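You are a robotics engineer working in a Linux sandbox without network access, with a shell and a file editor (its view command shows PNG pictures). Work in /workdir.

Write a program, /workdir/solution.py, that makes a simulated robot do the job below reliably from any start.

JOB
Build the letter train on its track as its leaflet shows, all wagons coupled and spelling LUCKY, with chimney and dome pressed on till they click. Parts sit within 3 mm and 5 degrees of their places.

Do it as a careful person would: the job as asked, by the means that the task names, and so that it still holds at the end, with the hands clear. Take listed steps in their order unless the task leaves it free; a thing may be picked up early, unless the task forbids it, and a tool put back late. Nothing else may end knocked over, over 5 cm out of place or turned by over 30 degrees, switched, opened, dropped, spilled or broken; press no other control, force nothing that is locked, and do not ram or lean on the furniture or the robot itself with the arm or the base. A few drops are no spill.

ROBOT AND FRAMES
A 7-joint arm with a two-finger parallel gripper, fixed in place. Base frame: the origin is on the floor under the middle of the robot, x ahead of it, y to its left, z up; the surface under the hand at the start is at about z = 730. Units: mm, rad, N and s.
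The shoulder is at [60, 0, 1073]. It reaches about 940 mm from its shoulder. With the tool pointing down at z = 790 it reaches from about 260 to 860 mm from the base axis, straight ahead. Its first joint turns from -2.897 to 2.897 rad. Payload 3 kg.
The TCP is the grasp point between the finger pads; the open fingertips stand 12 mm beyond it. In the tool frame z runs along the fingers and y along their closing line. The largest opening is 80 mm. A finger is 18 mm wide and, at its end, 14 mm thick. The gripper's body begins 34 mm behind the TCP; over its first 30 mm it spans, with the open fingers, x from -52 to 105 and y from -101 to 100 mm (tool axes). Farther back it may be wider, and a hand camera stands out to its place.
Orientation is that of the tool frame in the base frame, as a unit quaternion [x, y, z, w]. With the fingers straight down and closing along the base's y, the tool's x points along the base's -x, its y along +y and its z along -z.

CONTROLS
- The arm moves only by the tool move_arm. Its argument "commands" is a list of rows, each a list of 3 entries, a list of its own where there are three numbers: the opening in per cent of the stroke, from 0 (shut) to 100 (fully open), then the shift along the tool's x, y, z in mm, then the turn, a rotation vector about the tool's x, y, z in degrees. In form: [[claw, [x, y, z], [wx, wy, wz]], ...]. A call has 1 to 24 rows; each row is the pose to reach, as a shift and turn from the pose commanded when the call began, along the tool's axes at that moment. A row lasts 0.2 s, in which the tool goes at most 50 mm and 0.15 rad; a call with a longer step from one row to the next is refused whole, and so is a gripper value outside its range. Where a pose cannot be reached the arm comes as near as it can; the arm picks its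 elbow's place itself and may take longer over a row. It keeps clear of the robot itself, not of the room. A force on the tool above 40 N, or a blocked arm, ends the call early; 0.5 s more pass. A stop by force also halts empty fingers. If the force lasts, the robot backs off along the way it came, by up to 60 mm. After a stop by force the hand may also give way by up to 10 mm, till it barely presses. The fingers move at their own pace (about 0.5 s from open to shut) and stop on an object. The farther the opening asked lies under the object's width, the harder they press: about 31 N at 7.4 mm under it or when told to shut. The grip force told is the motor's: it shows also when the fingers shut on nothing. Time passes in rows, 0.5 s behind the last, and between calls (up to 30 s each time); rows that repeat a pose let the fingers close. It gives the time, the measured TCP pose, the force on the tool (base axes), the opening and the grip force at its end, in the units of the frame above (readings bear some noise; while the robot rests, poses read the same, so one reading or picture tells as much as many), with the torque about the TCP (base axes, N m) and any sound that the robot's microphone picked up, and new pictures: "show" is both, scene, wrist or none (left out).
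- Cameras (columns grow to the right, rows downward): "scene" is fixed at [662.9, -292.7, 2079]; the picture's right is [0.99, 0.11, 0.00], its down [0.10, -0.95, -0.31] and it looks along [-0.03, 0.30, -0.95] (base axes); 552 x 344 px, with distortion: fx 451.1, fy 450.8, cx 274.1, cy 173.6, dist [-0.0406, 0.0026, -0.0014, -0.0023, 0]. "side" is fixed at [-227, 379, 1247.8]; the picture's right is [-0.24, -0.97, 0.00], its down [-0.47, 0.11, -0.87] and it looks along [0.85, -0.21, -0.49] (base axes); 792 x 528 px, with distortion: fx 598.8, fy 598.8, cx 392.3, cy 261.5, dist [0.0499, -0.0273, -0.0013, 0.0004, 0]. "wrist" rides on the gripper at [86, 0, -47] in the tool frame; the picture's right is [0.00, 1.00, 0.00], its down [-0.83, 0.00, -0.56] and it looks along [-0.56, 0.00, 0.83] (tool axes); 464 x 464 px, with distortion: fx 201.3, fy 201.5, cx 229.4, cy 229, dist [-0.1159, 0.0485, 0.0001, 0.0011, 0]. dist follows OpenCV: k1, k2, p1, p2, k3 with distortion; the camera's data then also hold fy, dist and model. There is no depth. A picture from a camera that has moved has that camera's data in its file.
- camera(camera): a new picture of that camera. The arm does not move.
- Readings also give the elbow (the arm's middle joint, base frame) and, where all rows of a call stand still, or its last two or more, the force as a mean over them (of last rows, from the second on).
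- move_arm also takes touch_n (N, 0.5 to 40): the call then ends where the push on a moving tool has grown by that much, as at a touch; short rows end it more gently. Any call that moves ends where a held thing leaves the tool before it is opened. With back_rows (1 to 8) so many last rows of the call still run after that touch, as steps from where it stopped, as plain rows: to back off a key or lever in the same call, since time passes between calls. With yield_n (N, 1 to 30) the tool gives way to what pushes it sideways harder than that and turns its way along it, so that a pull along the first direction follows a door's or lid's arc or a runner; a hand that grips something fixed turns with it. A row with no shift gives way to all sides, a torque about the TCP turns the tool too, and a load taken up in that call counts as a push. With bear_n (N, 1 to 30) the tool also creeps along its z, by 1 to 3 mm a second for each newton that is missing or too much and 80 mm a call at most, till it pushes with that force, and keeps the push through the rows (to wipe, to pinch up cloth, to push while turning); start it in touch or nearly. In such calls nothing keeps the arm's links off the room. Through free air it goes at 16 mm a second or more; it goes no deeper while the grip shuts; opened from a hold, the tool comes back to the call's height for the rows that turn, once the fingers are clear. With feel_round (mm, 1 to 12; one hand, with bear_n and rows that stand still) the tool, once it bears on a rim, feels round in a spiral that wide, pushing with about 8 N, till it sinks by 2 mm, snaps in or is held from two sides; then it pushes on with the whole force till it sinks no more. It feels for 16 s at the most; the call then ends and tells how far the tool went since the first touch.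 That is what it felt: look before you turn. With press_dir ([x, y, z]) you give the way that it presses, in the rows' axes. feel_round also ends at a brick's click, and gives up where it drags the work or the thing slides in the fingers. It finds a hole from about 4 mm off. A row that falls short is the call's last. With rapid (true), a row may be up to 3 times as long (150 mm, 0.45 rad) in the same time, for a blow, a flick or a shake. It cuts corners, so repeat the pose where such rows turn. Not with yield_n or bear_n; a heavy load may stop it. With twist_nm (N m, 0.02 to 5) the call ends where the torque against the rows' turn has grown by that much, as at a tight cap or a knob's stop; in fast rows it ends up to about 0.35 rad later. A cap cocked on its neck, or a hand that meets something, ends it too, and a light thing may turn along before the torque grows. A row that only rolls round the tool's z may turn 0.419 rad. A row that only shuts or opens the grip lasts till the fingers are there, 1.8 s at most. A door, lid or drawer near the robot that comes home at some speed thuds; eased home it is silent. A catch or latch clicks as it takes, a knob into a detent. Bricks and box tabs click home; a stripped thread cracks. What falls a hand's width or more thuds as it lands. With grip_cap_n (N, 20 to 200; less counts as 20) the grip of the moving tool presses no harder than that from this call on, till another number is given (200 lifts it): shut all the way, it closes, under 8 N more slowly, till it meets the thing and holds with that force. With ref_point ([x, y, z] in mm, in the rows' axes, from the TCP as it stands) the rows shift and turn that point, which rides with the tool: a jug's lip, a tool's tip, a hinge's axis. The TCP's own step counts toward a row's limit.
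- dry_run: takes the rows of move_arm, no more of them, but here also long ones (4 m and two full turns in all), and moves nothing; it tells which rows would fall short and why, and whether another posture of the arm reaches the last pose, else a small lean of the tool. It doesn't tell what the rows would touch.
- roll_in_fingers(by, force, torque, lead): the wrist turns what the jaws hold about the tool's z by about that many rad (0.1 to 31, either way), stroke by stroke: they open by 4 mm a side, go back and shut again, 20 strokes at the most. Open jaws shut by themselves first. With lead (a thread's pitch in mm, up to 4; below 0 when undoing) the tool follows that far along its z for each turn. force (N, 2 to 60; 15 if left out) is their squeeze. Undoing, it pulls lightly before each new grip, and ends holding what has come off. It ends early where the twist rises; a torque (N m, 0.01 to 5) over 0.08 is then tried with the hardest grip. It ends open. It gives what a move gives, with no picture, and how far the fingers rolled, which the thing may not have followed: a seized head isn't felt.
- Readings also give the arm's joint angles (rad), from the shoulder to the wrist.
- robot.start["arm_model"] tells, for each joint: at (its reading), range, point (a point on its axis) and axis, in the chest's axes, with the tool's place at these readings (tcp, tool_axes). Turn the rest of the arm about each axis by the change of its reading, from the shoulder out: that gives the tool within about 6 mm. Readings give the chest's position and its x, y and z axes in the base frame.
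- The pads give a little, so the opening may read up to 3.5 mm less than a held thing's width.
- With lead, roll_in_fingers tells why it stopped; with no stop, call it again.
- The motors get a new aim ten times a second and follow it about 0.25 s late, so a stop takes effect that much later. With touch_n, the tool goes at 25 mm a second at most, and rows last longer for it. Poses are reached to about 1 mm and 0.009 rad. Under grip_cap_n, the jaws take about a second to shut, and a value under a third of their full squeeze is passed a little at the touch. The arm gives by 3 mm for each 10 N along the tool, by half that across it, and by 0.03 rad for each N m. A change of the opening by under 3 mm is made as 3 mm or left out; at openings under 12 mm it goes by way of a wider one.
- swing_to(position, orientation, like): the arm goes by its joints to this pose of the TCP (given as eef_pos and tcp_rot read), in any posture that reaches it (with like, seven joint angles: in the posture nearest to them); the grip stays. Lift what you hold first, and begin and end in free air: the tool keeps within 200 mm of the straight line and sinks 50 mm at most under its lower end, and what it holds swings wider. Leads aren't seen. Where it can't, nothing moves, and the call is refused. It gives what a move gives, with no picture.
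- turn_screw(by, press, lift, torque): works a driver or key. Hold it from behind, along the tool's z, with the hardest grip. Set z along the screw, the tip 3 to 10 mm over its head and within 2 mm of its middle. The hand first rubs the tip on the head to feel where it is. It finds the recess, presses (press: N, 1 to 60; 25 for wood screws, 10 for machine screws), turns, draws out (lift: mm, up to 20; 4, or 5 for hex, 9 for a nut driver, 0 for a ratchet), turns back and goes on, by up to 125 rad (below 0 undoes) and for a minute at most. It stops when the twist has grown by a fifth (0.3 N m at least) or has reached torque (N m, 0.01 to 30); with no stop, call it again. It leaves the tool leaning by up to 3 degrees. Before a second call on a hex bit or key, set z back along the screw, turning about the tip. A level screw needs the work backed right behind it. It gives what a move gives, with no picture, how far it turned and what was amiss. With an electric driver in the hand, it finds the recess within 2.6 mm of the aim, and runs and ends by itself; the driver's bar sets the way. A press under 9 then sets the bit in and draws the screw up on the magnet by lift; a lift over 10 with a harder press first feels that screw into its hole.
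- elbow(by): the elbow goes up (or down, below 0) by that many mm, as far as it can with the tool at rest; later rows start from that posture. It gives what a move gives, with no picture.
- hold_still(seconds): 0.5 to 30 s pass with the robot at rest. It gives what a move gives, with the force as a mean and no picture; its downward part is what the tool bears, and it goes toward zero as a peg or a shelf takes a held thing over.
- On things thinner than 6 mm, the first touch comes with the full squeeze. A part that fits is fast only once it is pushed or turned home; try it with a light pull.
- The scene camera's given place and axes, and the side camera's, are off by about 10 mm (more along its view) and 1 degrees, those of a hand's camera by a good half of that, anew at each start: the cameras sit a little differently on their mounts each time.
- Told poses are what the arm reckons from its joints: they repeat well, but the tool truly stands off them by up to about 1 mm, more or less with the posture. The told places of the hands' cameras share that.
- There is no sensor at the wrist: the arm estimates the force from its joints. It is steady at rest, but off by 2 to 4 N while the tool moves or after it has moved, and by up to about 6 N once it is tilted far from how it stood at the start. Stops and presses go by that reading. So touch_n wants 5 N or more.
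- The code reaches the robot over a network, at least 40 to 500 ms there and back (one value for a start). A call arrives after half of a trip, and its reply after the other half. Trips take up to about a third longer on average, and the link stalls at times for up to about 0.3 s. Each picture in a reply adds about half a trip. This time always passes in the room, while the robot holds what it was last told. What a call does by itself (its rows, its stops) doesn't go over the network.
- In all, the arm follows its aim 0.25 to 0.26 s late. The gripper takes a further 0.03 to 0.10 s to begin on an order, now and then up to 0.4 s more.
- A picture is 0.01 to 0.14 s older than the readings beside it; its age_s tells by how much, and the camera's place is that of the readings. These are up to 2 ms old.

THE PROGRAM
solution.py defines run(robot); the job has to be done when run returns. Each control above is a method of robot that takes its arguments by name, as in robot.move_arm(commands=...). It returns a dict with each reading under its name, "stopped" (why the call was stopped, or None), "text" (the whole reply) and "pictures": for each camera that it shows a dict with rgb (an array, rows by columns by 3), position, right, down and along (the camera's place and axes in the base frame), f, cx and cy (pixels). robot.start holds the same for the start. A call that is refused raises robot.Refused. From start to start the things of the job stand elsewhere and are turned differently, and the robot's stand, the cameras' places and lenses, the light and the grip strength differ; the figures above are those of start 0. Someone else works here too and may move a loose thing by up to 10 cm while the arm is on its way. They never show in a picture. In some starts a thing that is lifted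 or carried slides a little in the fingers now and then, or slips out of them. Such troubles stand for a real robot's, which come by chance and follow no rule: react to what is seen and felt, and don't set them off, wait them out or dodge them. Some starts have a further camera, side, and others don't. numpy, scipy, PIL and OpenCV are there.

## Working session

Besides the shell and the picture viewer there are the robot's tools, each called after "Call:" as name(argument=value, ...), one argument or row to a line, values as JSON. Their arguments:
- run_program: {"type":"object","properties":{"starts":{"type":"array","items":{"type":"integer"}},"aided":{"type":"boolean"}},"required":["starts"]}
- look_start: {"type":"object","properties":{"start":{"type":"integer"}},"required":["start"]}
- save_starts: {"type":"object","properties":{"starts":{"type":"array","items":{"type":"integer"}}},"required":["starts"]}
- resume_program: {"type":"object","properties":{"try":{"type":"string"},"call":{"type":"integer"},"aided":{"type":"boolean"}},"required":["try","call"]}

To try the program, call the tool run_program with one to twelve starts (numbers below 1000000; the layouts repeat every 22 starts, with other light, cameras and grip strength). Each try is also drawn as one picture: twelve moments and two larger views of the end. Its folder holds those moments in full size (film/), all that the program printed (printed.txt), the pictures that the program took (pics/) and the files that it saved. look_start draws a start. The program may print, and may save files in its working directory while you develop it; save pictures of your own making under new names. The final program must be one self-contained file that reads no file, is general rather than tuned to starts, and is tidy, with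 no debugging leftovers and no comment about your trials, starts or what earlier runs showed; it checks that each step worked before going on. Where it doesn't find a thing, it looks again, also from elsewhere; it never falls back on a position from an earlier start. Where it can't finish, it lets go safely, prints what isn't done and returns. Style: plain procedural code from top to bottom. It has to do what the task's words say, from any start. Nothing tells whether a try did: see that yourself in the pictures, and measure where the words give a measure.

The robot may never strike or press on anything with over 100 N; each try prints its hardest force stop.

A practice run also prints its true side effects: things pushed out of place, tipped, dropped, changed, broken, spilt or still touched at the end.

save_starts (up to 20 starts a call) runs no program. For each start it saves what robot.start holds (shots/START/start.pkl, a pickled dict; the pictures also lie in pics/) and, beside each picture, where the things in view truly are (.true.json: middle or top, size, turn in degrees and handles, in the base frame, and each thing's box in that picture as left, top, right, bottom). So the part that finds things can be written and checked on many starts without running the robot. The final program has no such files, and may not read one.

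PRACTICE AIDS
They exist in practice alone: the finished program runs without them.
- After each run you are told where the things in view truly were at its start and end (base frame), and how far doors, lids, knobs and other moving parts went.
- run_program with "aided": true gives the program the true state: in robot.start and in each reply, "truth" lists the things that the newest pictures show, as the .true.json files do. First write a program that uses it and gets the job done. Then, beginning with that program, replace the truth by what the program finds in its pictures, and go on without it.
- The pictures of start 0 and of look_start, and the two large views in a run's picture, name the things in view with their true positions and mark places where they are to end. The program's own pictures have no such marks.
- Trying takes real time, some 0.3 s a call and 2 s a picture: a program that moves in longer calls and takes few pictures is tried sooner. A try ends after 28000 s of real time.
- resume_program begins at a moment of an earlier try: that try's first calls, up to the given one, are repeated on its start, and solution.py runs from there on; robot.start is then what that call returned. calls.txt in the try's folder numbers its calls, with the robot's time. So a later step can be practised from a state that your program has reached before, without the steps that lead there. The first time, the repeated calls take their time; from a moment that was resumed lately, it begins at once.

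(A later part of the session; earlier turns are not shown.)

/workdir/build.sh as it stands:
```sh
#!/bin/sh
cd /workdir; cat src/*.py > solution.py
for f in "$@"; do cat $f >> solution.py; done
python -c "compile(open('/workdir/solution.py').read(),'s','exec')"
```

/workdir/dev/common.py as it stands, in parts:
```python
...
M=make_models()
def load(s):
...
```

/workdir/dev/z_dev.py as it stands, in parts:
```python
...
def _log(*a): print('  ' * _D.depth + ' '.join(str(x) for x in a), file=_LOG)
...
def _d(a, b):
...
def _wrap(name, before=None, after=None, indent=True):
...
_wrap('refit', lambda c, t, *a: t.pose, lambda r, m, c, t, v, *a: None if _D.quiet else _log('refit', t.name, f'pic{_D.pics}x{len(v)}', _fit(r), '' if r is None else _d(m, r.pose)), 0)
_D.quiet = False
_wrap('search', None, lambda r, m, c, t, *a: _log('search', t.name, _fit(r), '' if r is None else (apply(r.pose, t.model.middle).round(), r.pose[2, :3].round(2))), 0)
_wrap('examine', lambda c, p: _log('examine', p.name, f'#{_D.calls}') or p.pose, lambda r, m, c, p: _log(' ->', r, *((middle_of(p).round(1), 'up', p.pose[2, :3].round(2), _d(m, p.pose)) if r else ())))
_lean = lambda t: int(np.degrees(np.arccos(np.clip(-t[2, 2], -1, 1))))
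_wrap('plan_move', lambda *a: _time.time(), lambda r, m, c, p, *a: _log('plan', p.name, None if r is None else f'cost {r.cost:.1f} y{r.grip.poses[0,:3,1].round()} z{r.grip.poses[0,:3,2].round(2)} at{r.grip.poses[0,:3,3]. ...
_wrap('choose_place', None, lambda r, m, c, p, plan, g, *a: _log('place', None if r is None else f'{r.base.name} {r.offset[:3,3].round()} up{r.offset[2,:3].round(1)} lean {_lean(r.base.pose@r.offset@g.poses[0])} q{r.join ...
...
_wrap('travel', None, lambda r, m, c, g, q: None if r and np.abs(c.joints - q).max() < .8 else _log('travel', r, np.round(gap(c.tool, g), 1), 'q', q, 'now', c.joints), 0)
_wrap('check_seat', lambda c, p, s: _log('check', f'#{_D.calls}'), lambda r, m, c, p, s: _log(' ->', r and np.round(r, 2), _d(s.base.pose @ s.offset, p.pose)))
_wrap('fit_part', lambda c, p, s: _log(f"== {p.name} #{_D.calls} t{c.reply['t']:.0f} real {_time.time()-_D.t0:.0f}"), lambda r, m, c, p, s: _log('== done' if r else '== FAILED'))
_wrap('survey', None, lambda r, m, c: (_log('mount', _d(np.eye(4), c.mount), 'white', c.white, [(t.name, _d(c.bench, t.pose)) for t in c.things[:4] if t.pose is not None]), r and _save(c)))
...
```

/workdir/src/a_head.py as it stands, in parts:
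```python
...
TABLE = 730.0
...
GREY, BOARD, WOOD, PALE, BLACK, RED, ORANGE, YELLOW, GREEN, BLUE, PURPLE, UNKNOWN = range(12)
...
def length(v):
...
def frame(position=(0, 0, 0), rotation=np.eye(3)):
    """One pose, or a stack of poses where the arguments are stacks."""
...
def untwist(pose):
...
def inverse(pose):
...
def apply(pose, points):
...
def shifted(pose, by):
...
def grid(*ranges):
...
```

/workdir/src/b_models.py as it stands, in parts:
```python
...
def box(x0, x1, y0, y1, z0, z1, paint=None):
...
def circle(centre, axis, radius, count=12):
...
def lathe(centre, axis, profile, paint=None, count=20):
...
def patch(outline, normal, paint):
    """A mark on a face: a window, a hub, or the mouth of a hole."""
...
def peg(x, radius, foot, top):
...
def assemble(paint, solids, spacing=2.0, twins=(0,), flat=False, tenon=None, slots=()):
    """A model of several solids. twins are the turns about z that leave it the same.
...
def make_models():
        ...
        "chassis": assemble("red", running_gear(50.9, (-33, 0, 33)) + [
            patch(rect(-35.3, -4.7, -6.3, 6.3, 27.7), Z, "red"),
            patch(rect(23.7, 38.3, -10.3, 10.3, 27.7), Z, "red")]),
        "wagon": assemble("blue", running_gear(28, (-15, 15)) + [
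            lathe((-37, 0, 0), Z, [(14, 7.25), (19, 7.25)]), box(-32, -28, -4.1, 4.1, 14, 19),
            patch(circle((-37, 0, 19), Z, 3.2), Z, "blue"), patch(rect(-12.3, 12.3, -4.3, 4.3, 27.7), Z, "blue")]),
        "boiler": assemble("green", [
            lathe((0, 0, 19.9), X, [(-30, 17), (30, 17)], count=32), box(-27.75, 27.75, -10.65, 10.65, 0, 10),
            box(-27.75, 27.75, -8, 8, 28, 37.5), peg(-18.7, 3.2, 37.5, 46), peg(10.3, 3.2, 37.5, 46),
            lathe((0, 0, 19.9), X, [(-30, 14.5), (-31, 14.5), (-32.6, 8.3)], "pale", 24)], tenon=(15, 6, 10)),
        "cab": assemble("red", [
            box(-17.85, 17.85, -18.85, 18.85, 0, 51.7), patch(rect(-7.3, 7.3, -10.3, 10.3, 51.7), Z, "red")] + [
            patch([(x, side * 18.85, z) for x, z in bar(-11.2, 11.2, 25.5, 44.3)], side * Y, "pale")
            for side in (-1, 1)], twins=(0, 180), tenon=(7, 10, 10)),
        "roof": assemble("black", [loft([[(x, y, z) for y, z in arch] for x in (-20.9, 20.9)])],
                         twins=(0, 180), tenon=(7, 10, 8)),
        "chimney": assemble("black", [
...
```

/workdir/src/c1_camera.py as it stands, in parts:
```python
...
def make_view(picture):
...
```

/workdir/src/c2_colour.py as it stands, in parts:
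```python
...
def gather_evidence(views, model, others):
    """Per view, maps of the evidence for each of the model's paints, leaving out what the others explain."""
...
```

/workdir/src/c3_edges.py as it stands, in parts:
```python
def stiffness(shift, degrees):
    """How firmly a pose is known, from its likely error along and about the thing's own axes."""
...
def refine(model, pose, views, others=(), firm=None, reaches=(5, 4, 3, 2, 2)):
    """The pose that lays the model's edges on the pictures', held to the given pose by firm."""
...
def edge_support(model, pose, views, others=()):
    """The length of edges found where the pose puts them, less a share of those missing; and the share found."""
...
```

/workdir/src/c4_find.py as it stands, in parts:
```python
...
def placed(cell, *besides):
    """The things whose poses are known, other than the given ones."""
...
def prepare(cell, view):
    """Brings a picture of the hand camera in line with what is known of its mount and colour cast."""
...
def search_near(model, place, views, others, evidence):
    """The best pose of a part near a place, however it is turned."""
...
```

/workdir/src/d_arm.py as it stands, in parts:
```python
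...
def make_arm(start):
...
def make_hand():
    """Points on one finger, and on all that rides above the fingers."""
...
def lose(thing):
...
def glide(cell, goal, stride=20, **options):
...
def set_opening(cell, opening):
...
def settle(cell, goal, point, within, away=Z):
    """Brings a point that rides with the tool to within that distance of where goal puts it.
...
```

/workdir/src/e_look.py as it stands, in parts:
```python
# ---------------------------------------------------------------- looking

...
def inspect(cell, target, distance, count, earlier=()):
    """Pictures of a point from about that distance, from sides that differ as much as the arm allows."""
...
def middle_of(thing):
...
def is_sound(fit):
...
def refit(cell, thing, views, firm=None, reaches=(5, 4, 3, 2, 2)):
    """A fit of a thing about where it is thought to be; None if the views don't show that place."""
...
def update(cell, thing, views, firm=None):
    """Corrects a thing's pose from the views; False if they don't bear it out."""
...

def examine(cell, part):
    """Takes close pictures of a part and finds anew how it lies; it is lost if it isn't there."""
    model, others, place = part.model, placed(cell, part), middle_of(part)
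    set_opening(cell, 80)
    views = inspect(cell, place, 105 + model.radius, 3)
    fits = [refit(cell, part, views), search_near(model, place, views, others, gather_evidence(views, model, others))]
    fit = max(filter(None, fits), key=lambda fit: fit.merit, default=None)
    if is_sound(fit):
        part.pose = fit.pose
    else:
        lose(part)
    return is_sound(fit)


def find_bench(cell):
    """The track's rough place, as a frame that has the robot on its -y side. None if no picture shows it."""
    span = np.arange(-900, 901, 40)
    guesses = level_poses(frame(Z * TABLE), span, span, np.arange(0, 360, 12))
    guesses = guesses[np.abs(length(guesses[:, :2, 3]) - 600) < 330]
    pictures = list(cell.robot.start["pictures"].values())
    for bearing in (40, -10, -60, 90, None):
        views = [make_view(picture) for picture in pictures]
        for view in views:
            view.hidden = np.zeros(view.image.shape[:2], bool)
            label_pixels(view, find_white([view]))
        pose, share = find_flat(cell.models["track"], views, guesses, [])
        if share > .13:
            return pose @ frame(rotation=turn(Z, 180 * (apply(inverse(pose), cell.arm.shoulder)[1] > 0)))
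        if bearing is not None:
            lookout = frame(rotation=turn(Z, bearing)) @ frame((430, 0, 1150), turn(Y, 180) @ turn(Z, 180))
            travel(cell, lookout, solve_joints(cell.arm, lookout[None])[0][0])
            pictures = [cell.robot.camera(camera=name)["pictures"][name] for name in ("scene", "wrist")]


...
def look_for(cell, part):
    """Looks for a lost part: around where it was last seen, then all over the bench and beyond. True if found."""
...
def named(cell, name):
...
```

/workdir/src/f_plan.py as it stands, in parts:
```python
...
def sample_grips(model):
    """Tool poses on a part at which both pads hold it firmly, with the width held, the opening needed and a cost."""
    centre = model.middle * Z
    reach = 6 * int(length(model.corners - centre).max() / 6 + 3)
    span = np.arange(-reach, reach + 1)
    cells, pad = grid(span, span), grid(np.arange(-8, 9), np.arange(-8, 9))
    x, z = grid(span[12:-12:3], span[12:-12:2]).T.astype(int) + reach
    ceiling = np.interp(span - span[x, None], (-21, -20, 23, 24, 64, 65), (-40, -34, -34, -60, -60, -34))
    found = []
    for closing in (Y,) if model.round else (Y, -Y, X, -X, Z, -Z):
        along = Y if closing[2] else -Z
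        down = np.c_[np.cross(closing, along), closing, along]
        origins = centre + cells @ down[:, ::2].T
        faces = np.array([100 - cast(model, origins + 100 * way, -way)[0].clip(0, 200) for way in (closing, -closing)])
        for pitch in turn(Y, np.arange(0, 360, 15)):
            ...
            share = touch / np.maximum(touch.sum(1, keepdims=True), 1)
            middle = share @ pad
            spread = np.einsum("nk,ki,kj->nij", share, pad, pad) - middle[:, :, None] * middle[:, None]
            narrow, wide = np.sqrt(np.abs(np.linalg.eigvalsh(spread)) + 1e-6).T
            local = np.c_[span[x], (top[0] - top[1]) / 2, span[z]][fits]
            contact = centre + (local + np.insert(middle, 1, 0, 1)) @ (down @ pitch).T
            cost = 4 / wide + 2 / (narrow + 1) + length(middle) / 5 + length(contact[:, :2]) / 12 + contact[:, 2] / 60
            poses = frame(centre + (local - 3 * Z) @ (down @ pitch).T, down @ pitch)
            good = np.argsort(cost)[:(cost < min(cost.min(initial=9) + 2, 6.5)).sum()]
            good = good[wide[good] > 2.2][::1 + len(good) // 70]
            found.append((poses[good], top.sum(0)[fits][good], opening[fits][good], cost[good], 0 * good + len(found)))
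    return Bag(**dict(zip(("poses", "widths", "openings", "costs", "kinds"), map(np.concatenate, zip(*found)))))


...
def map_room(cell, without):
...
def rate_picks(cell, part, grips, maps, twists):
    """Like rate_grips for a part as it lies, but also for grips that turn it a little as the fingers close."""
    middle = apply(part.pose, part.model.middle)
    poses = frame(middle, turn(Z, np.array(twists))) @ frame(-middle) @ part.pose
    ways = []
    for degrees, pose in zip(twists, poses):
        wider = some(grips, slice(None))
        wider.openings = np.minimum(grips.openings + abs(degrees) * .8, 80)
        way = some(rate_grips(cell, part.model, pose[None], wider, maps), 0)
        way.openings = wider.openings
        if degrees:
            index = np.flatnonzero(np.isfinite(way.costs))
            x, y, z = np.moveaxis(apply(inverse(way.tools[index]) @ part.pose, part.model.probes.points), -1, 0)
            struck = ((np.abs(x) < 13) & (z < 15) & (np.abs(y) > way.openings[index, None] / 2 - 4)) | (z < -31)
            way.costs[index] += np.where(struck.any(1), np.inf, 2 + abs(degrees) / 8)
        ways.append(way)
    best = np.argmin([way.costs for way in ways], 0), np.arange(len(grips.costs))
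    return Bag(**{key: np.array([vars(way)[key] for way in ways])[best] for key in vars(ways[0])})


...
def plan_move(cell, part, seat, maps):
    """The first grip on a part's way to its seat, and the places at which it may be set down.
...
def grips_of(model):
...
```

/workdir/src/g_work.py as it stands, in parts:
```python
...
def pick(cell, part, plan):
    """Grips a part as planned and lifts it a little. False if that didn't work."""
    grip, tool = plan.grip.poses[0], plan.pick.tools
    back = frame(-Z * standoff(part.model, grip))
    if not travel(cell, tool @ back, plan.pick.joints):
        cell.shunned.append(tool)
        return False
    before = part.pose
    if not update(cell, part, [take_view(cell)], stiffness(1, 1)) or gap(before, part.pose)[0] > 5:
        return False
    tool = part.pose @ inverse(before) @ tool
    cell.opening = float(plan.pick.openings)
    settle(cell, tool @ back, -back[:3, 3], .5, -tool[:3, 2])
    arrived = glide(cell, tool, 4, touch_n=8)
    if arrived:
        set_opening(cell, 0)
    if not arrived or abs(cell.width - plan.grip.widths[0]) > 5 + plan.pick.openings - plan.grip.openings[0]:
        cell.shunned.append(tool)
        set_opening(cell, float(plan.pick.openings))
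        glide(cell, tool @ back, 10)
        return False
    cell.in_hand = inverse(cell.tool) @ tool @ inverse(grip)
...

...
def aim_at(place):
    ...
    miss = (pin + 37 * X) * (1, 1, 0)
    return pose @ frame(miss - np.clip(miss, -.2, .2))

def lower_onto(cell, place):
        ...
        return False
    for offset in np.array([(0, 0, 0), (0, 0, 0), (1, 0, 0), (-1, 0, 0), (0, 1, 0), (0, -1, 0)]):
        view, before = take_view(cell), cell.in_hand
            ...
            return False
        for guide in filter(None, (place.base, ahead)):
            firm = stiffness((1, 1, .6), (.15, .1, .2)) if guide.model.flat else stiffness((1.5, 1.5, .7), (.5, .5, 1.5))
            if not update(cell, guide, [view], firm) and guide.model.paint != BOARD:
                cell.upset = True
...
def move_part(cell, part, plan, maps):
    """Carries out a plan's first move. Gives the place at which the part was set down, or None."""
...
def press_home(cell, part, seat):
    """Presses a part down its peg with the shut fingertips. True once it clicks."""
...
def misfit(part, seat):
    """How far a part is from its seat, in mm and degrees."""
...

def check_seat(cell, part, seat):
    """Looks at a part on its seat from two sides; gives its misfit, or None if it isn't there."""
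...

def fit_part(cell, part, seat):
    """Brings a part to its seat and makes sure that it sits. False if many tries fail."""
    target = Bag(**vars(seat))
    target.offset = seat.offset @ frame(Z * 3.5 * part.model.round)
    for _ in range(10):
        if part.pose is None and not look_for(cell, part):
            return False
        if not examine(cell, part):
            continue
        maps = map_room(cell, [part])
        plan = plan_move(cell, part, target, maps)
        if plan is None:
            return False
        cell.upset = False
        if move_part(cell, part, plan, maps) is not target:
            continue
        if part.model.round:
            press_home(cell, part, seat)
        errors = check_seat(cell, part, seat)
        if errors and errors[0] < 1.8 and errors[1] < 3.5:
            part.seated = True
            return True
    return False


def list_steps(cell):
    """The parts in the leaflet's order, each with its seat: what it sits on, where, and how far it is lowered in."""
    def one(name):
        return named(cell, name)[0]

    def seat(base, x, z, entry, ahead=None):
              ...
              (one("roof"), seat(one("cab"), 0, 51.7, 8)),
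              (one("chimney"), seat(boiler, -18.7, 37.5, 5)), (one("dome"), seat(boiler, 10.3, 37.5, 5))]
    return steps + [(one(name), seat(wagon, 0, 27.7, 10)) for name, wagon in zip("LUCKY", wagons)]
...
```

```bash
cd /workdir; sed -n '/== wagon #163/,/== wagon #466/p' runs/009_start1/log.txt | grep -v "refit\|travel\|settle" | cut -c1-135 | head -120
```

```text
== wagon #163 t352 real 362
  examine wagon #163
   -> True [663.5 118.9 761.2] up [-0.   -0.01  1.  ] [-0.15 -0.28  0.28] [-0.3  0.  -0. ]
  plan wagon cost 2.7 y[0. 1. 0.] z[ 0.  0. -1.] at[ 0.   0.  22.9] w45.4 o54 lean 0 q[ 0.2   0.68 -0.    1.93 -0.01  0.53 -0.58] place
  pick #170
    #174 t380 move_arm z769.6 F[-0.5  0.1  0. ] w54.0  
   -> True width 45.6 for 45.4
  in hand True [-0.13 -0.88 -0.19] [-0.   0.   0.2]
  place track [63.  0. 18.] up[-0.  0.  1.] lean 0 q[ 0.59  1.05 -0.    1.2  -0.    0.89  1.36]
  lower #177
    in hand True [-0.13  0.73  0.37] [-0.1 -0.1 -0.7]
    #185 t398 move_arm z771.7 F[-0.6 -0.4  1.3] w45.6  
   -> True [-0.49 -0.3  -0.11] [ 0.1  0.1 -0.3]
  let_go #185
  check #187
   -> [2.83 0.29] [-2.72 -0.4  -0.67] [-0.  -0.1  0.3]
  examine wagon #192
   -> True [681.6 422.3 762.3] up [ 0. -0.  1.] [ 0.02 -0.09  0.24] [-0.  0. -0.]
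  plan wagon cost 2.7 y[ 0. -1.  0.] z[ 0.  0. -1.] at[ 0.   0.  22.9] w45.4 o54 lean 0 q[ 0.6   1.05 -0.    1.21 -0.    0.89 -1.78] pl
  pick #199
    #205 t440 move_arm z770.5 F[-0.7  0.3  0.3] w54.0  
   -> True width 45.6 for 45.4
  in hand True [ 0.21 -0.44  0.19] [ 0.2 -0.3  0. ]
  place track [63. -0. 19.] up[-0.  0.  1.] lean 0 q[ 0.59  1.05 -0.    1.2  -0.    0.89 -1.78]
  lower #211
    in hand True [-0.09  0.17 -0.16] [ 0.  -0.1  0. ]
   -> False [-0.15  0.14 22.78] [ 0.1 -0.2  0.3]
  in hand True [ 0.03  0.03 -0.  ] [ 0.1 -0.   0. ]
  place track [63.  0. 19.] up[-0.  0.  1.] lean 0 q[ 0.59  1.05 -0.    1.2  -0.    0.89 -1.78]
  set_down_anywhere #214
    #216 t457 move_arm z769.7 F[0.8 1.6 2. ] w45.6  
    let_go #216
  examine wagon #218
   -> True [580.6 204.5 761.2] up [ 0. -0.  1.] [ 0.76 -0.11  0.16] [ 0.   0.2 -0. ]
  plan wagon cost 9.1 y[ 0. -1.  0.] z[ 0.  0. -1.] at[ 0.   0.  22.9] w45.4 o78 lean 0 q[ 0.37  0.57 -0.    2.15 -0.    0.42 -2.53] pl
  pick #225
    #230 t490 move_arm z770.3 F[-0.7 -0.7 -0.1] w79.9  
   -> True width 46.7 for 45.4
  in hand False [0. 0. 0.] [0. 0. 0.]
  set_down_anywhere #237
    #239 t503 move_arm z768.8 F[-0.3  0.   2.3] w46.7  
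    let_go #239
  examine wagon #241
   -> True [591.  199.9 761.2] up [ 0. -0.  1.] [12.27 -2.32  0.86] [-0.2  0.3 -8.6]
  plan wagon cost 5.6 y[ 0. -1.  0.] z[-0.5   0.   -0.87] at[ 0.7  0.  33.1] w36.0 o45 lean 29 q[ 0.26  0.73  0.01  1.76  0.34  1.11 -2
  pick #248
    #253 t533 move_arm z781.0 F[ 0.   0.9 -0.2] w44.8  
   -> True width 35.4 for 36.0
  in hand True [ 0.19 -0.09 -0.39] [ 0.1 -0.3  0.2]
  place track [63.  0. 19.] up[-0.  0.  1.] lean 29 q[ 0.47  1.21  0.01  0.9   0.51  1.26 -2.11]
  lower #257
    in hand True [-0.16 -0.32  0.49] [ 0.3 -0.   0.2]
   -> False [-0.54  0.45 21.1 ] [-0.1 -0.2  0.4]
  in hand True [-0.05 -0.05  0.08] [-0.1  0.   0. ]
  place track [63.  0. 19.] up[-0.  0.  1.] lean 29 q[ 0.47  1.21  0.01  0.9   0.51  1.26 -2.11]
  set_down_anywhere #260
    #262 t550 move_arm z780.0 F[-1.7  0.9 -0.6] w35.4 stopped in row 11: the force on the tool changed by as much as was asked; the com
    let_go #262
  examine wagon #264
   -> True [459.3 380.  761.2] up [0. 0. 1.] [ 0.58  0.56 -0.03] [ 0.4 -0.1 -0.4]
  plan wagon cost 2.7 y[ 0. -1.  0.] z[ 0.  0. -1.] at[ 0.   0.  22.9] w45.4 o54 lean 0 q[ 0.76  0.56 -0.    2.18 -0.01  0.4  -1.61] pl
  pick #271
    #277 t579 move_arm z770.1 F[-0.6 -0.6  2.1] w54.0  
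   -> True width 45.4 for 45.4
  in hand True [-0.35 -0.29  0.08] [-0.2 -0.3  0.2]
  place track [63.  0. 19.] up[-0.  0.  1.] lean 0 q[ 0.59  1.05 -0.    1.2  -0.    0.89 -1.78]
  lower #280
    in hand True [ 0.07 -0.19  0.04] [ 0.1 -0.1  0. ]
   -> False [ 0.47 -0.57 22.96] [ 0.4 -0.3 -0.1]
  in hand True [ 0.1  -0.08 -0.02] [ 0.   0.1 -0. ]
  place track [63. -0. 18.] up[-0.  0.  1.] lean 0 q[ 0.59  1.05 -0.    1.2  -0.    0.89 -1.78]
  set_down_anywhere #283
    #285 t595 move_arm z769.9 F[-0.5 -0.2  1.1] w45.4 stopped in row 11: the force on the tool changed by as much as was asked; the com
    let_go #285
  examine wagon #287
   -> True [580.1 204.6 761.1] up [ 0. -0.  1.] [0.61 0.1  0.26] [-0.5 -0.1  0. ]
  plan wagon cost 9.5 y[ 0. -1.  0.] z[ 0.  0. -1.] at[-18.    0.   16.9] w45.4 o78 lean 0 q[ 0.39  0.56 -0.    2.2  -0.01  0.38 -2.49]
  pick #294
    #300 t628 move_arm z763.7 F[0.7 0.6 0. ] w79.9  
   -> True width 48.3 for 45.4
  in hand False [0. 0. 0.] [0. 0. 0.]
  set_down_anywhere #303
    #305 t638 move_arm z763.5 F[-1.3  0.3  0.5] w48.3 stopped in row 12: the force on the tool changed by as much as was asked; the com
    let_go #305
  examine wagon #307
   -> True [580.2 198.5 761.3] up [ 0. -0.  1.] [ 1.82 -6.57  0.82] [ -0.5   0.3 -25.8]
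  plan wagon cost 8.9 y[0. 1. 0.] z[ 0.  0. -1.] at[-12.    0.   18.9] w45.4 o78 lean 0 q[ 0.37  0.56 -0.    2.19 -0.01  0.39  0.56] pl
  pick #314
    #322 t667 move_arm z765.5 F[0.  0.7 0.2] w79.9  
   -> True width 37.8 for 45.4
  in hand False [0. 0. 0.] [0. 0. 0.]
  set_down_anywhere #326
    #327 t674 move_arm z790.0 F[-1.   0.3 -0.1] w0.0 stopped in row 1: the held thing left the tool; the commanded pose is now the meas
  look_for #327
    search wagon m478 p0.94 s0.93 e0.74 (array([588., 195., 761.]), array([ 0.01, -0.  ,  1.  ]))
   -> True
  examine wagon #334
   -> True [588.1 195.2 761. ] up [ 0. -0.  1.] [-0.22  0.04  0.28] [-0.   0.1  0.1]
  plan wagon cost 6.1 y[ 0. -1.  0.] z[ 0.5   0.   -0.87] at[-1.9  0.  23.2] w45.4 o54 lean 30 q[ 0.39  0.58 -0.08  2.15 -1.59  0.28 -0
  pick #340
    #345 t715 move_arm z770.2 F[ 0.  -0.3  2.7] w54.0  
   -> True width 45.4 for 45.4
  in hand True [ 0.24 -0.63  0.36] [-0.  -0.1  0. ]
  place track [63.  0. 18.] up[0. 0. 1.] lean 30 q[ 0.7   1.05 -0.02  1.24 -0.66  0.9  -1.25]
  lower #348
    #349 t721 move_arm z834.1 F[ 0.6 -0.9  3.6] w0.0 stopped in row 5: the held thing left the tool; the commanded pose is now the meas
   -> False empty
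  look_for #349
    search wagon m518 p0.95 s0.98 e0.79 (array([591., 198., 761.]), array([0., 0., 1.]))
   -> True
  examine wagon #357
   -> True [590.7 198.  761.1] up [ 0. -0.  1.] [-0.25  0.1   0.16] [-0.1  0.1 -0. ]
  plan wagon cost 6.1 y[ 0. -1.  0.] z[ 0.5   0.   -0.87] at[-1.9  0.  23.2] w45.4 o54 lean 30 q[ 0.4   0.58 -0.08  2.14 -1.58  0.27 -0
  pick #363
    #367 t761 move_arm z769.9 F[0.6 0.  2. ] w54.8  
   -> True width 45.4 for 45.4
  in hand True [ 0.04 -0.09 -0.2 ] [0.  0.1 0. ]
  place track [63.  0. 18.] up[0. 0. 1.] lean 30 q[ 0.7   1.05 -0.02  1.24 -0.66  0.9  -1.25]
  lower #370
    in hand True [ 0.36 -0.41  0.05] [-0.1 -0.1 -0. ]
```

```bash
cd /workdir && cat >> dev/common.py <<'E'
def run_views(run,ns):
    run=run if os.path.isdir(run) else glob.glob(f'/workdir/runs/{run}')[0]
    fs=sorted([f for f in glob.glob(run+'/pics/*_wrist.png') if not os.path.basename(f).startswith('000_')],key=lambda f:int(os.path.basename(f).split('_')[0]))
    shots={s['n']:s for s in pickle.load(open(run+'/shots.pkl','rb'))};st=pickle.load(open(run+'/cell.pkl','rb'))
    s=shots[ns[-1]]
    cell=Bag(things=[Bag(name=a,model=M[a],pose=p,seated=False,doubtful=False,last_seen=None) for a,p in s['things'] if a],mount=s['mount'] if ns[-1]>20 else st['mount'],white=st['white'],bench=st['bench'],lens=st['lens'],held=None,table=TABLE,models=M,shunned=[],hand=make_hand())
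    cell.arm=make_arm(pickle.load(open(f"/workdir/shots/{int(run.split('start')[1])%22}/start.pkl",'rb')))
    V=[]
    for n in ns:
        j=json.load(open(fs[n-1][:-3]+'json'));j['rgb']=cv2.imread(fs[n-1])[...,::-1].copy();v=make_view(j);v.width=shots[n]['width'];v.tool=shots[n]['tool'];V.append(prepare(cell,v))
    return cell,V
def D(a,b):
    u=untwist(inverse(a)@b);return f'{u[:3].round(2)} {np.degrees(u[3:]).round(1)}'
def F(f): return 'None' if f is None else f'm{f.merit:.0f} p{f.paint:.2f} s{f.shown:.2f} e{f.edges:.2f}'
E
cat > dev/m1.py <<'E'
exec(open('/workdir/dev/common.py').read())
pegm=assemble('green',[peg(0,3.2,0,8.5)],1.0)
for run,ns in (('009_start0',[66,67,68]),('009_start0',[110,111,112,113,114]),('009_start0',[72,73]),('009_start1',[197,198,199]),('009_start1',[201,202,203])):
    cell,V=run_views(run,ns);b=named(cell,'boiler')[0];oth=[t for t in placed(cell,b) if t.name!='chimney']
    P=refine(b.model,b.pose,V,oth)
    out=[]
    for x in (-18.7,10.3):
        q=refine(pegm,P@frame((x,0,37.5)),V,oth,stiffness(3,.1),(3,2,2,2));out.append(apply(inverse(P),q[:3,3]).round(2))
    if 'start1' in run:
        c=named(cell,'chimney')[0];q=refine(c.model,P@frame((-18.7,0,37.5)),V,oth,stiffness(3,.1));out[0]=('chim',apply(inverse(P),q[:3,3]).round(2))
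    print(run,ns,out,P[:3,3])
E
python dev/m1.py
```

```text
009_start0 [66, 67, 68] [array([-18.19,   0.17,  37.73]), array([10.77,  0.18, 37.93])] [358.6  419.92 746.52]
009_start0 [110, 111, 112, 113, 114] [array([-18.26,   0.16,  37.49]), array([10.7 ,  0.08, 37.59])] [527.03 413.61 775.94]
009_start0 [72, 73] [array([-18.04,   0.11,  37.61]), array([11.  ,  0.23, 37.66])] [526.84 414.24 775.81]
009_start1 [197, 198, 199] [('chim', array([-18.43,   0.4 ,  37.88])), array([10.3 , -0.08, 37.23])] [494.52 605.32 776.5 ]
009_start1 [201, 202, 203] [('chim', array([-18.26,  -0.48,  37.83])), array([10.53, -0.14, 37.54])] [494.09 604.86 776.67]
```

```bash
cd /workdir && cat > dev/m2.py <<'E'
exec(open('/workdir/dev/common.py').read())
pin=assemble('blue',[peg(0,2.5,0,9.8)],.8)
ring=assemble('blue',[lathe((0,0,0),Z,[(14,7.25),(19,7.25)]),patch(circle((0,0,19),Z,3.2),Z,'blue')],.8)
for run,sets in (('009_start0',[[24,25,26],[32,33,34],[40,41,42],[48,49,50],[58,59,60],[16,17,18],[22,23]]),):
  for ns in sets:
    cell,V=run_views(run,ns)
    c=np.mean([apply(v.pose,Z*150) for v in V],0)
    b=min(named(cell,'wagon')+named(cell,'chassis'),key=lambda t:length(middle_of(t)-c));oth=placed(cell,b)
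    P=refine(b.model,b.pose,V,oth);x=b.model.high[0]-4.8
    body=Bag(model=assemble('blue',[box(-x+9,x-9,-18,18,9,27.7)]),pose=P)
    q=refine(pin,P@frame((x,0,12.2)),V,oth+[body],stiffness(3,.1),(3,2,2,2));r=refine(ring,P@frame((-37,0,0)),V,oth+[body],stiffness(3,.1),(3,2,2,2))
    print(b.name,ns,'pin',apply(inverse(P),q[:3,3]),edge_support(pin,q,V,oth+[body])[1].round(2),'ring',apply(inverse(P),r[:3,3]),np.round(edge_support(ring,r,V,oth+[body])[1],2))
E
python dev/m2.py; ls runs/004_start0/pics/*.png | wc -l; python dev/mont.py /tmp/v.png 4 0.7 - $(ls runs/004_start0/pics/*wrist.png | tail -n 12)
```

```text
wagon [24, 25, 26] pin [36.71 -0.34 12.88] 0.65 ring [-36.87  -0.22   0.48] 0.93
wagon [32, 33, 34] pin [36.88 -0.31 12.94] 0.61 ring [-36.94  -0.02   0.37] 0.84
wagon [40, 41, 42] pin [36.81 -0.12 12.12] 0.53 ring [-36.99  -0.12   0.39] 0.87
wagon [48, 49, 50] pin [36.86 -0.11 12.24] 0.51 ring [-36.99  -0.12   0.26] 0.92
wagon [58, 59, 60] pin [37.02 -0.19 12.72] 0.54 ring [-36.93   0.05   0.17] 0.88
chassis [16, 17, 18] pin [59.87 -0.42 13.59] 0.84 ring [-37.   0.   0.] 0.0
chassis [22, 23] pin [59.43 -0.24 11.9 ] 0.64 ring [-37.   0.   0.] 0.0
32
```

View /tmp/v.png

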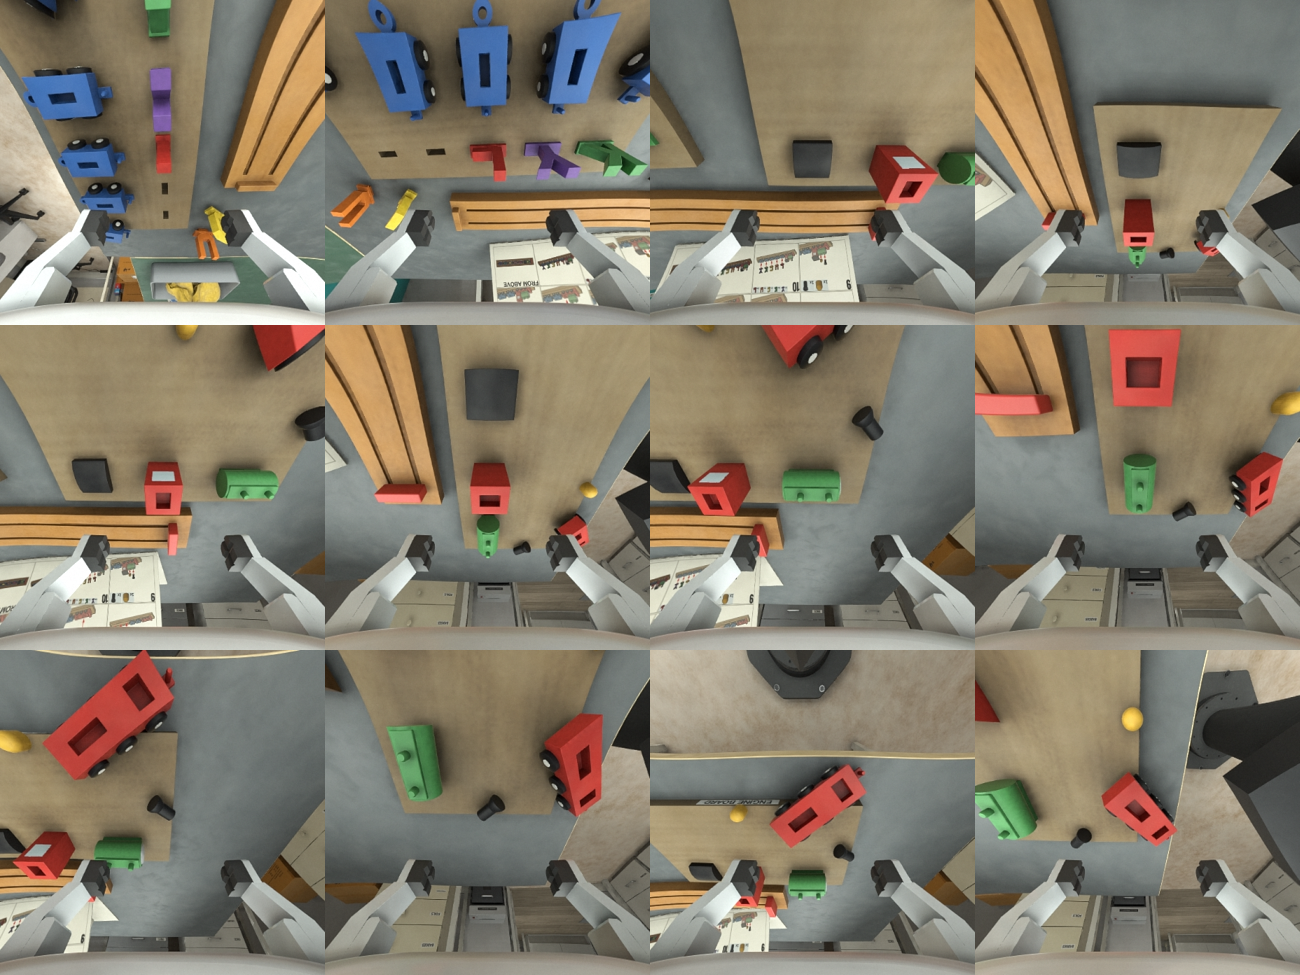

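```bash
cd /workdir && python dev/mont.py /tmp/v.png 5 0.55 - $(ls runs/004_start0/pics/*wrist.png | head -n 10); ls runs/004_start0/pics/*wrist.png | head -n 10 | xargs -n1 basename | tr '\n' ' '
```

```text
000_wrist.png 001_wrist.png 002_wrist.png 003_wrist.png 004_wrist.png 006_wrist.png 007_wrist.png 008_wrist.png 009_wrist.png 010_wrist.png 
```

View /tmp/v.png

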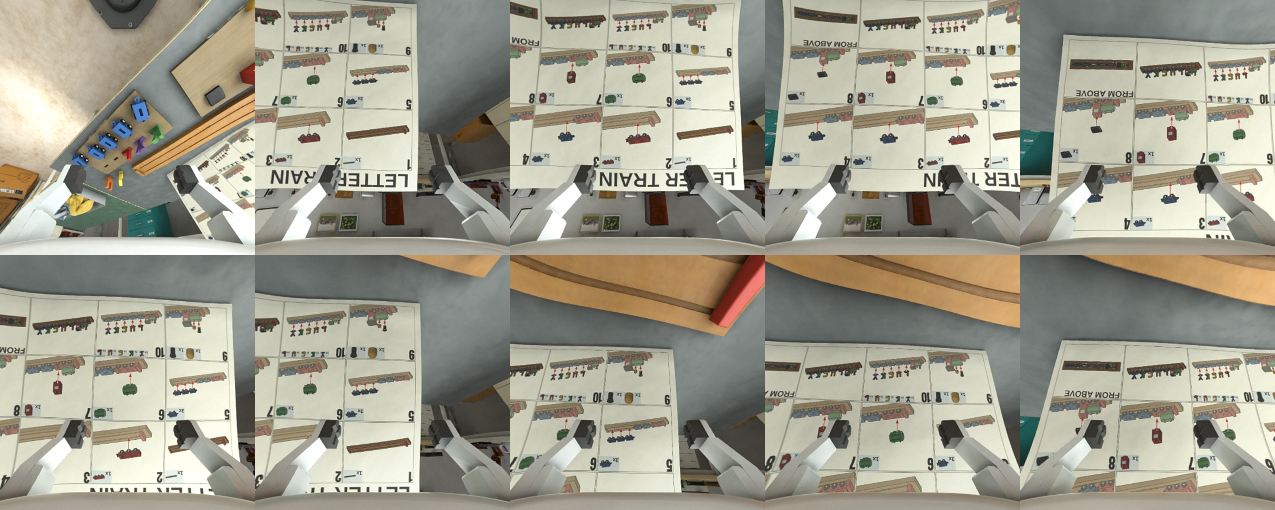

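```bash
cd /workdir && python - <<'E'
def sub(p,a,b,n=1):
    p='/workdir/'+p;s=open(p).read();assert a in s,(p,a);open(p,'w').write(s.replace(a,b) if n==0 else s.replace(a,b,n))
def cut(p,a,b,new):
    p='/workdir/'+p;s=open(p).read();i=s.index(a);j=s.index(b,i) if b else len(s);open(p,'w').write(s[:i]+new+s[j:])
open('/workdir/dev/ed.py','w').write('''def sub(p,a,b,n=1):
    p='/workdir/'+p;s=open(p).read();assert a in s,(p,a);open(p,'w').write(s.replace(a,b) if n==0 else s.replace(a,b,n))
def cut(p,a,b,new):
    p='/workdir/'+p;s=open(p).read();i=s.index(a);j=s.index(b,i) if b else len(s);open(p,'w').write(s[:i]+new+s[j:])
''')
sub('src/b_models.py','peg(-18.7, 3.2, 37.5, 46), peg(10.3, 3.2, 37.5, 46)','peg(-18.2, 3.2, 37.5, 46), peg(10.7, 3.2, 37.5, 46)')
sub('src/g_work.py','seat(boiler, -18.7, 37.5, 5)','seat(boiler, -18.2, 37.5, 5)');sub('src/g_work.py','seat(boiler, 10.3, 37.5, 5)','seat(boiler, 10.7, 37.5, 5)')
sub('src/f_plan.py','''            good = np.argsort(cost)''','''            cost[~(touch & off_grooves).any(1)] = np.inf
            good = np.argsort(cost)''')
sub('src/f_plan.py','''    x, z = grid(span[12:-12:3]''','''    off_grooves = (np.abs(pad) > 2).all(1)
    x, z = grid(span[12:-12:3]''')
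sub('src/f_plan.py','''        way.openings = wider.openings
''','''        way.openings, way.twists = wider.openings, degrees + 0 * wider.openings
''')
sub('src/g_work.py','np.clip(miss, -.2, .2)','np.clip(miss, (-.5, -.2, 0), (.5, .2, 0))')
sub('src/g_work.py','''    if not arrived or abs(cell.width - plan.grip.widths[0]) > 5 + plan.pick.openings - plan.grip.openings[0]:
        cell.shunned.append(tool)
''','''    if not arrived or plan.pick.twists or abs(cell.width - plan.grip.widths[0]) > 5:
        cell.shunned.append(tool)
''')
sub('src/g_work.py','''"""Grips a part as planned and lifts it a little. False if that didn't work."""''','''"""Grips a part as planned and lifts it a little. False if that didn't work, or the grip was only to turn it."""''')
sub('src/g_work.py','''        for guide in filter(None, (place.base, ahead)):
            firm = stiffness((1, 1, .6), (.15, .1, .2)) if guide.model.flat else stiffness((1.5, 1.5, .7), (.5, .5, 1.5))
            if not update(cell, guide, [view], firm) and guide.model.paint != BOARD:''','''        for guide in filter(None, (place.base, ahead)):
            if not update(cell, guide, [view], hold_of(guide)) and guide.model.paint != BOARD:''')
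sub('src/g_work.py','''    for offset in np.array([(0, 0, 0), (0, 0, 0), (1, 0, 0), (-1, 0, 0), (0, 1, 0), (0, -1, 0)]):''','''    for offset in np.vstack([np.zeros((2, 3)), circle((0, 0, 0), Z, 1.1, 6)[[0, 2, 4, 1, 3, 5]]]):''')
cut('src/g_work.py','''    set_opening(cell, 0)
    settle(cell, shifted(tools[best]''','# ------','''    tool = tools[best]
    set_opening(cell, 0)
    settle(cell, shifted(tool, Z * 8), Z * 12, .5)
    idle = np.array(cell.reply["contact_force"])
    glide(cell, shifted(tool, Z * -6), 2, touch_n=5)
    for _ in range(16):
        push = cell.reply["contact_force"] - idle
        if "click" in cell.reply["text"] or cell.reply["stopped"] and push[2] > 20 or push[2] > 33:
            break
        glide(cell, shifted(cell.tool, push * (.25, .25, 0) - 2.5 * Z), 4)
    clicked = "click" in cell.reply["text"]
    for _ in range(2):
        glide(cell, shifted(tool, Z * 25), 8)
    return clicked


''')
cut('src/g_work.py','def check_seat','def list_steps','''def fit_part(cell, part, seat):
    """Brings a part to its seat and makes sure that it sits. False if many tries fail."""
    target, pressed, place = Bag(**vars(seat)), not part.model.round, None
    target.offset = seat.offset @ frame(Z * 3.5 * part.model.round)
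    for _ in range(14):
        if part.pose is None and not look_for(cell, part):
            return False
        views = examine(cell, part, place is target)
        if not views:
            continue
        if misfit(part, seat)[0] < 20:
            update(cell, seat.base, views, hold_of(seat.base))
        distance, angle = misfit(part, seat)
        if pressed and distance < 2.2 and angle < 3.5:
            part.seated = True
            return True
        if part.model.round and distance < 5.5 and angle < 4:
            press_home(cell, part, seat)
            pressed = True
            continue
        maps = map_room(cell, [part])
        plan = plan_move(cell, part, target, maps)
        if plan is None:
            return False
        cell.upset, pressed = False, not part.model.round
        place = move_part(cell, part, plan, maps)
    return False


''')
cut('src/e_look.py','def examine','def find_bench','''def hold_of(thing):
    """How firmly a thing that others sit on is held to its known pose."""
    return stiffness((.3, 1, .4), (.1, .05, .15)) if thing.model.flat else stiffness((1.5, 1.5, .4), (.5, .5, 1.5))


def examine(cell, part, expected=False):
    """Takes close pictures of a part and finds anew how it lies. Gives the views, or None if the part is lost."""
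    model, others, place = part.model, placed(cell, part), middle_of(part)
    set_opening(cell, 80)
    views = inspect(cell, place, 105 + model.radius, 3)
    fits = [refit(cell, part, views)]
    if not (expected and is_sound(fits[0]) and fits[0].edges > .6):
        fits.append(search_near(model, place, views, others, gather_evidence(views, model, others)))
    fit = max(filter(None, fits), key=lambda fit: fit.merit, default=None)
    if not is_sound(fit):
        return lose(part)
    part.pose = fit.pose
    return views


''')
sub('dev/z_dev.py',"lambda c, p: _log('examine', p.name, f'#{_D.calls}') or p.pose, lambda r, m, c, p: _log(' ->', r, *(","lambda c, p, *a: _log('examine', p.name, f'#{_D.calls}') or p.pose, lambda r, m, c, p, *a: _log(' ->', bool(r), *(")
cut('dev/z_dev.py',"_wrap('check_seat'","_wrap('fit_part'","")
sub('dev/z_dev.py',"_log('== done' if r else '== FAILED')","_log('== done ' + _d(s.base.pose @ s.offset, p.pose) if r else '== FAILED')")
sub('dev/z_dev.py',"_D.quiet = False","_D.quiet = False\n_wrap('take_stock', lambda *a: setattr(_D, 'quiet', True), lambda *a: setattr(_D, 'quiet', False), 0)\n_wrap('lose', lambda t: _log('LOSE', t.name), None, 0)")
sub('dev/z_dev.py',"o{r.pick.openings:.0f} lean","o{r.pick.openings:.0f} tw{r.pick.twists:.0f} lean")
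E
./build.sh dev/z_dev.py; cat > /tmp/t.py <<'E'
exec(open('/workdir/dev/common.py').read())
for n in ('chimney','dome','boiler','wagon','L'):
    g=grips_of(M[n]);i=np.argsort(g.costs)[:3];print(n,len(g.costs),[(g.poses[k,:3,3].round(1).tolist(),g.poses[k,:3,2].round(2).tolist(),g.costs[k].round(1).item()) for k in i])
E
python /tmp/t.py
```

```text
chimney 696 [([-2.5, 0.0, 9.0], [0.97, 0.0, -0.26], 1.9), ([-3.3, 0.0, 7.4], [0.97, 0.0, 0.26], 1.9), ([3.3, 0.0, 7.4], [-0.97, 0.0, 0.26], 1.9)]
dome 1051 [([-2.4, 0.0, 7.5], [0.87, 0.0, -0.5], 2.1), ([-2.8, 0.0, 4.5], [0.87, 0.0, 0.5], 2.1), ([2.4, 0.0, 7.5], [-0.87, 0.0, -0.5], 2.1)]
boiler 5187 [([-1.3, 0.0, 23.0], [0.0, 0.0, -1.0], 1.7), ([-1.3, 0.0, 17.0], [0.0, -0.0, 1.0], 1.7), ([-1.3, 0.0, 23.0], [0.0, 0.0, -1.0], 1.7)]
wagon 4434 [([-2.8, 0.0, 8.8], [0.87, 0.0, 0.5], 1.4), ([-2.8, 0.0, 8.8], [0.87, 0.0, 0.5], 1.4), ([0.0, 0.0, 12.9], [0.0, 0.0, -1.0], 1.4)]
L 5200 [([4.2, 0.0, 4.3], [-0.71, 0.0, -0.71], 1.7), ([-0.0, 0.0, 0.1], [0.71, 0.0, 0.71], 1.7), ([0.0, 0.0, 0.1], [-0.71, 0.0, 0.71], 1.7)]
```

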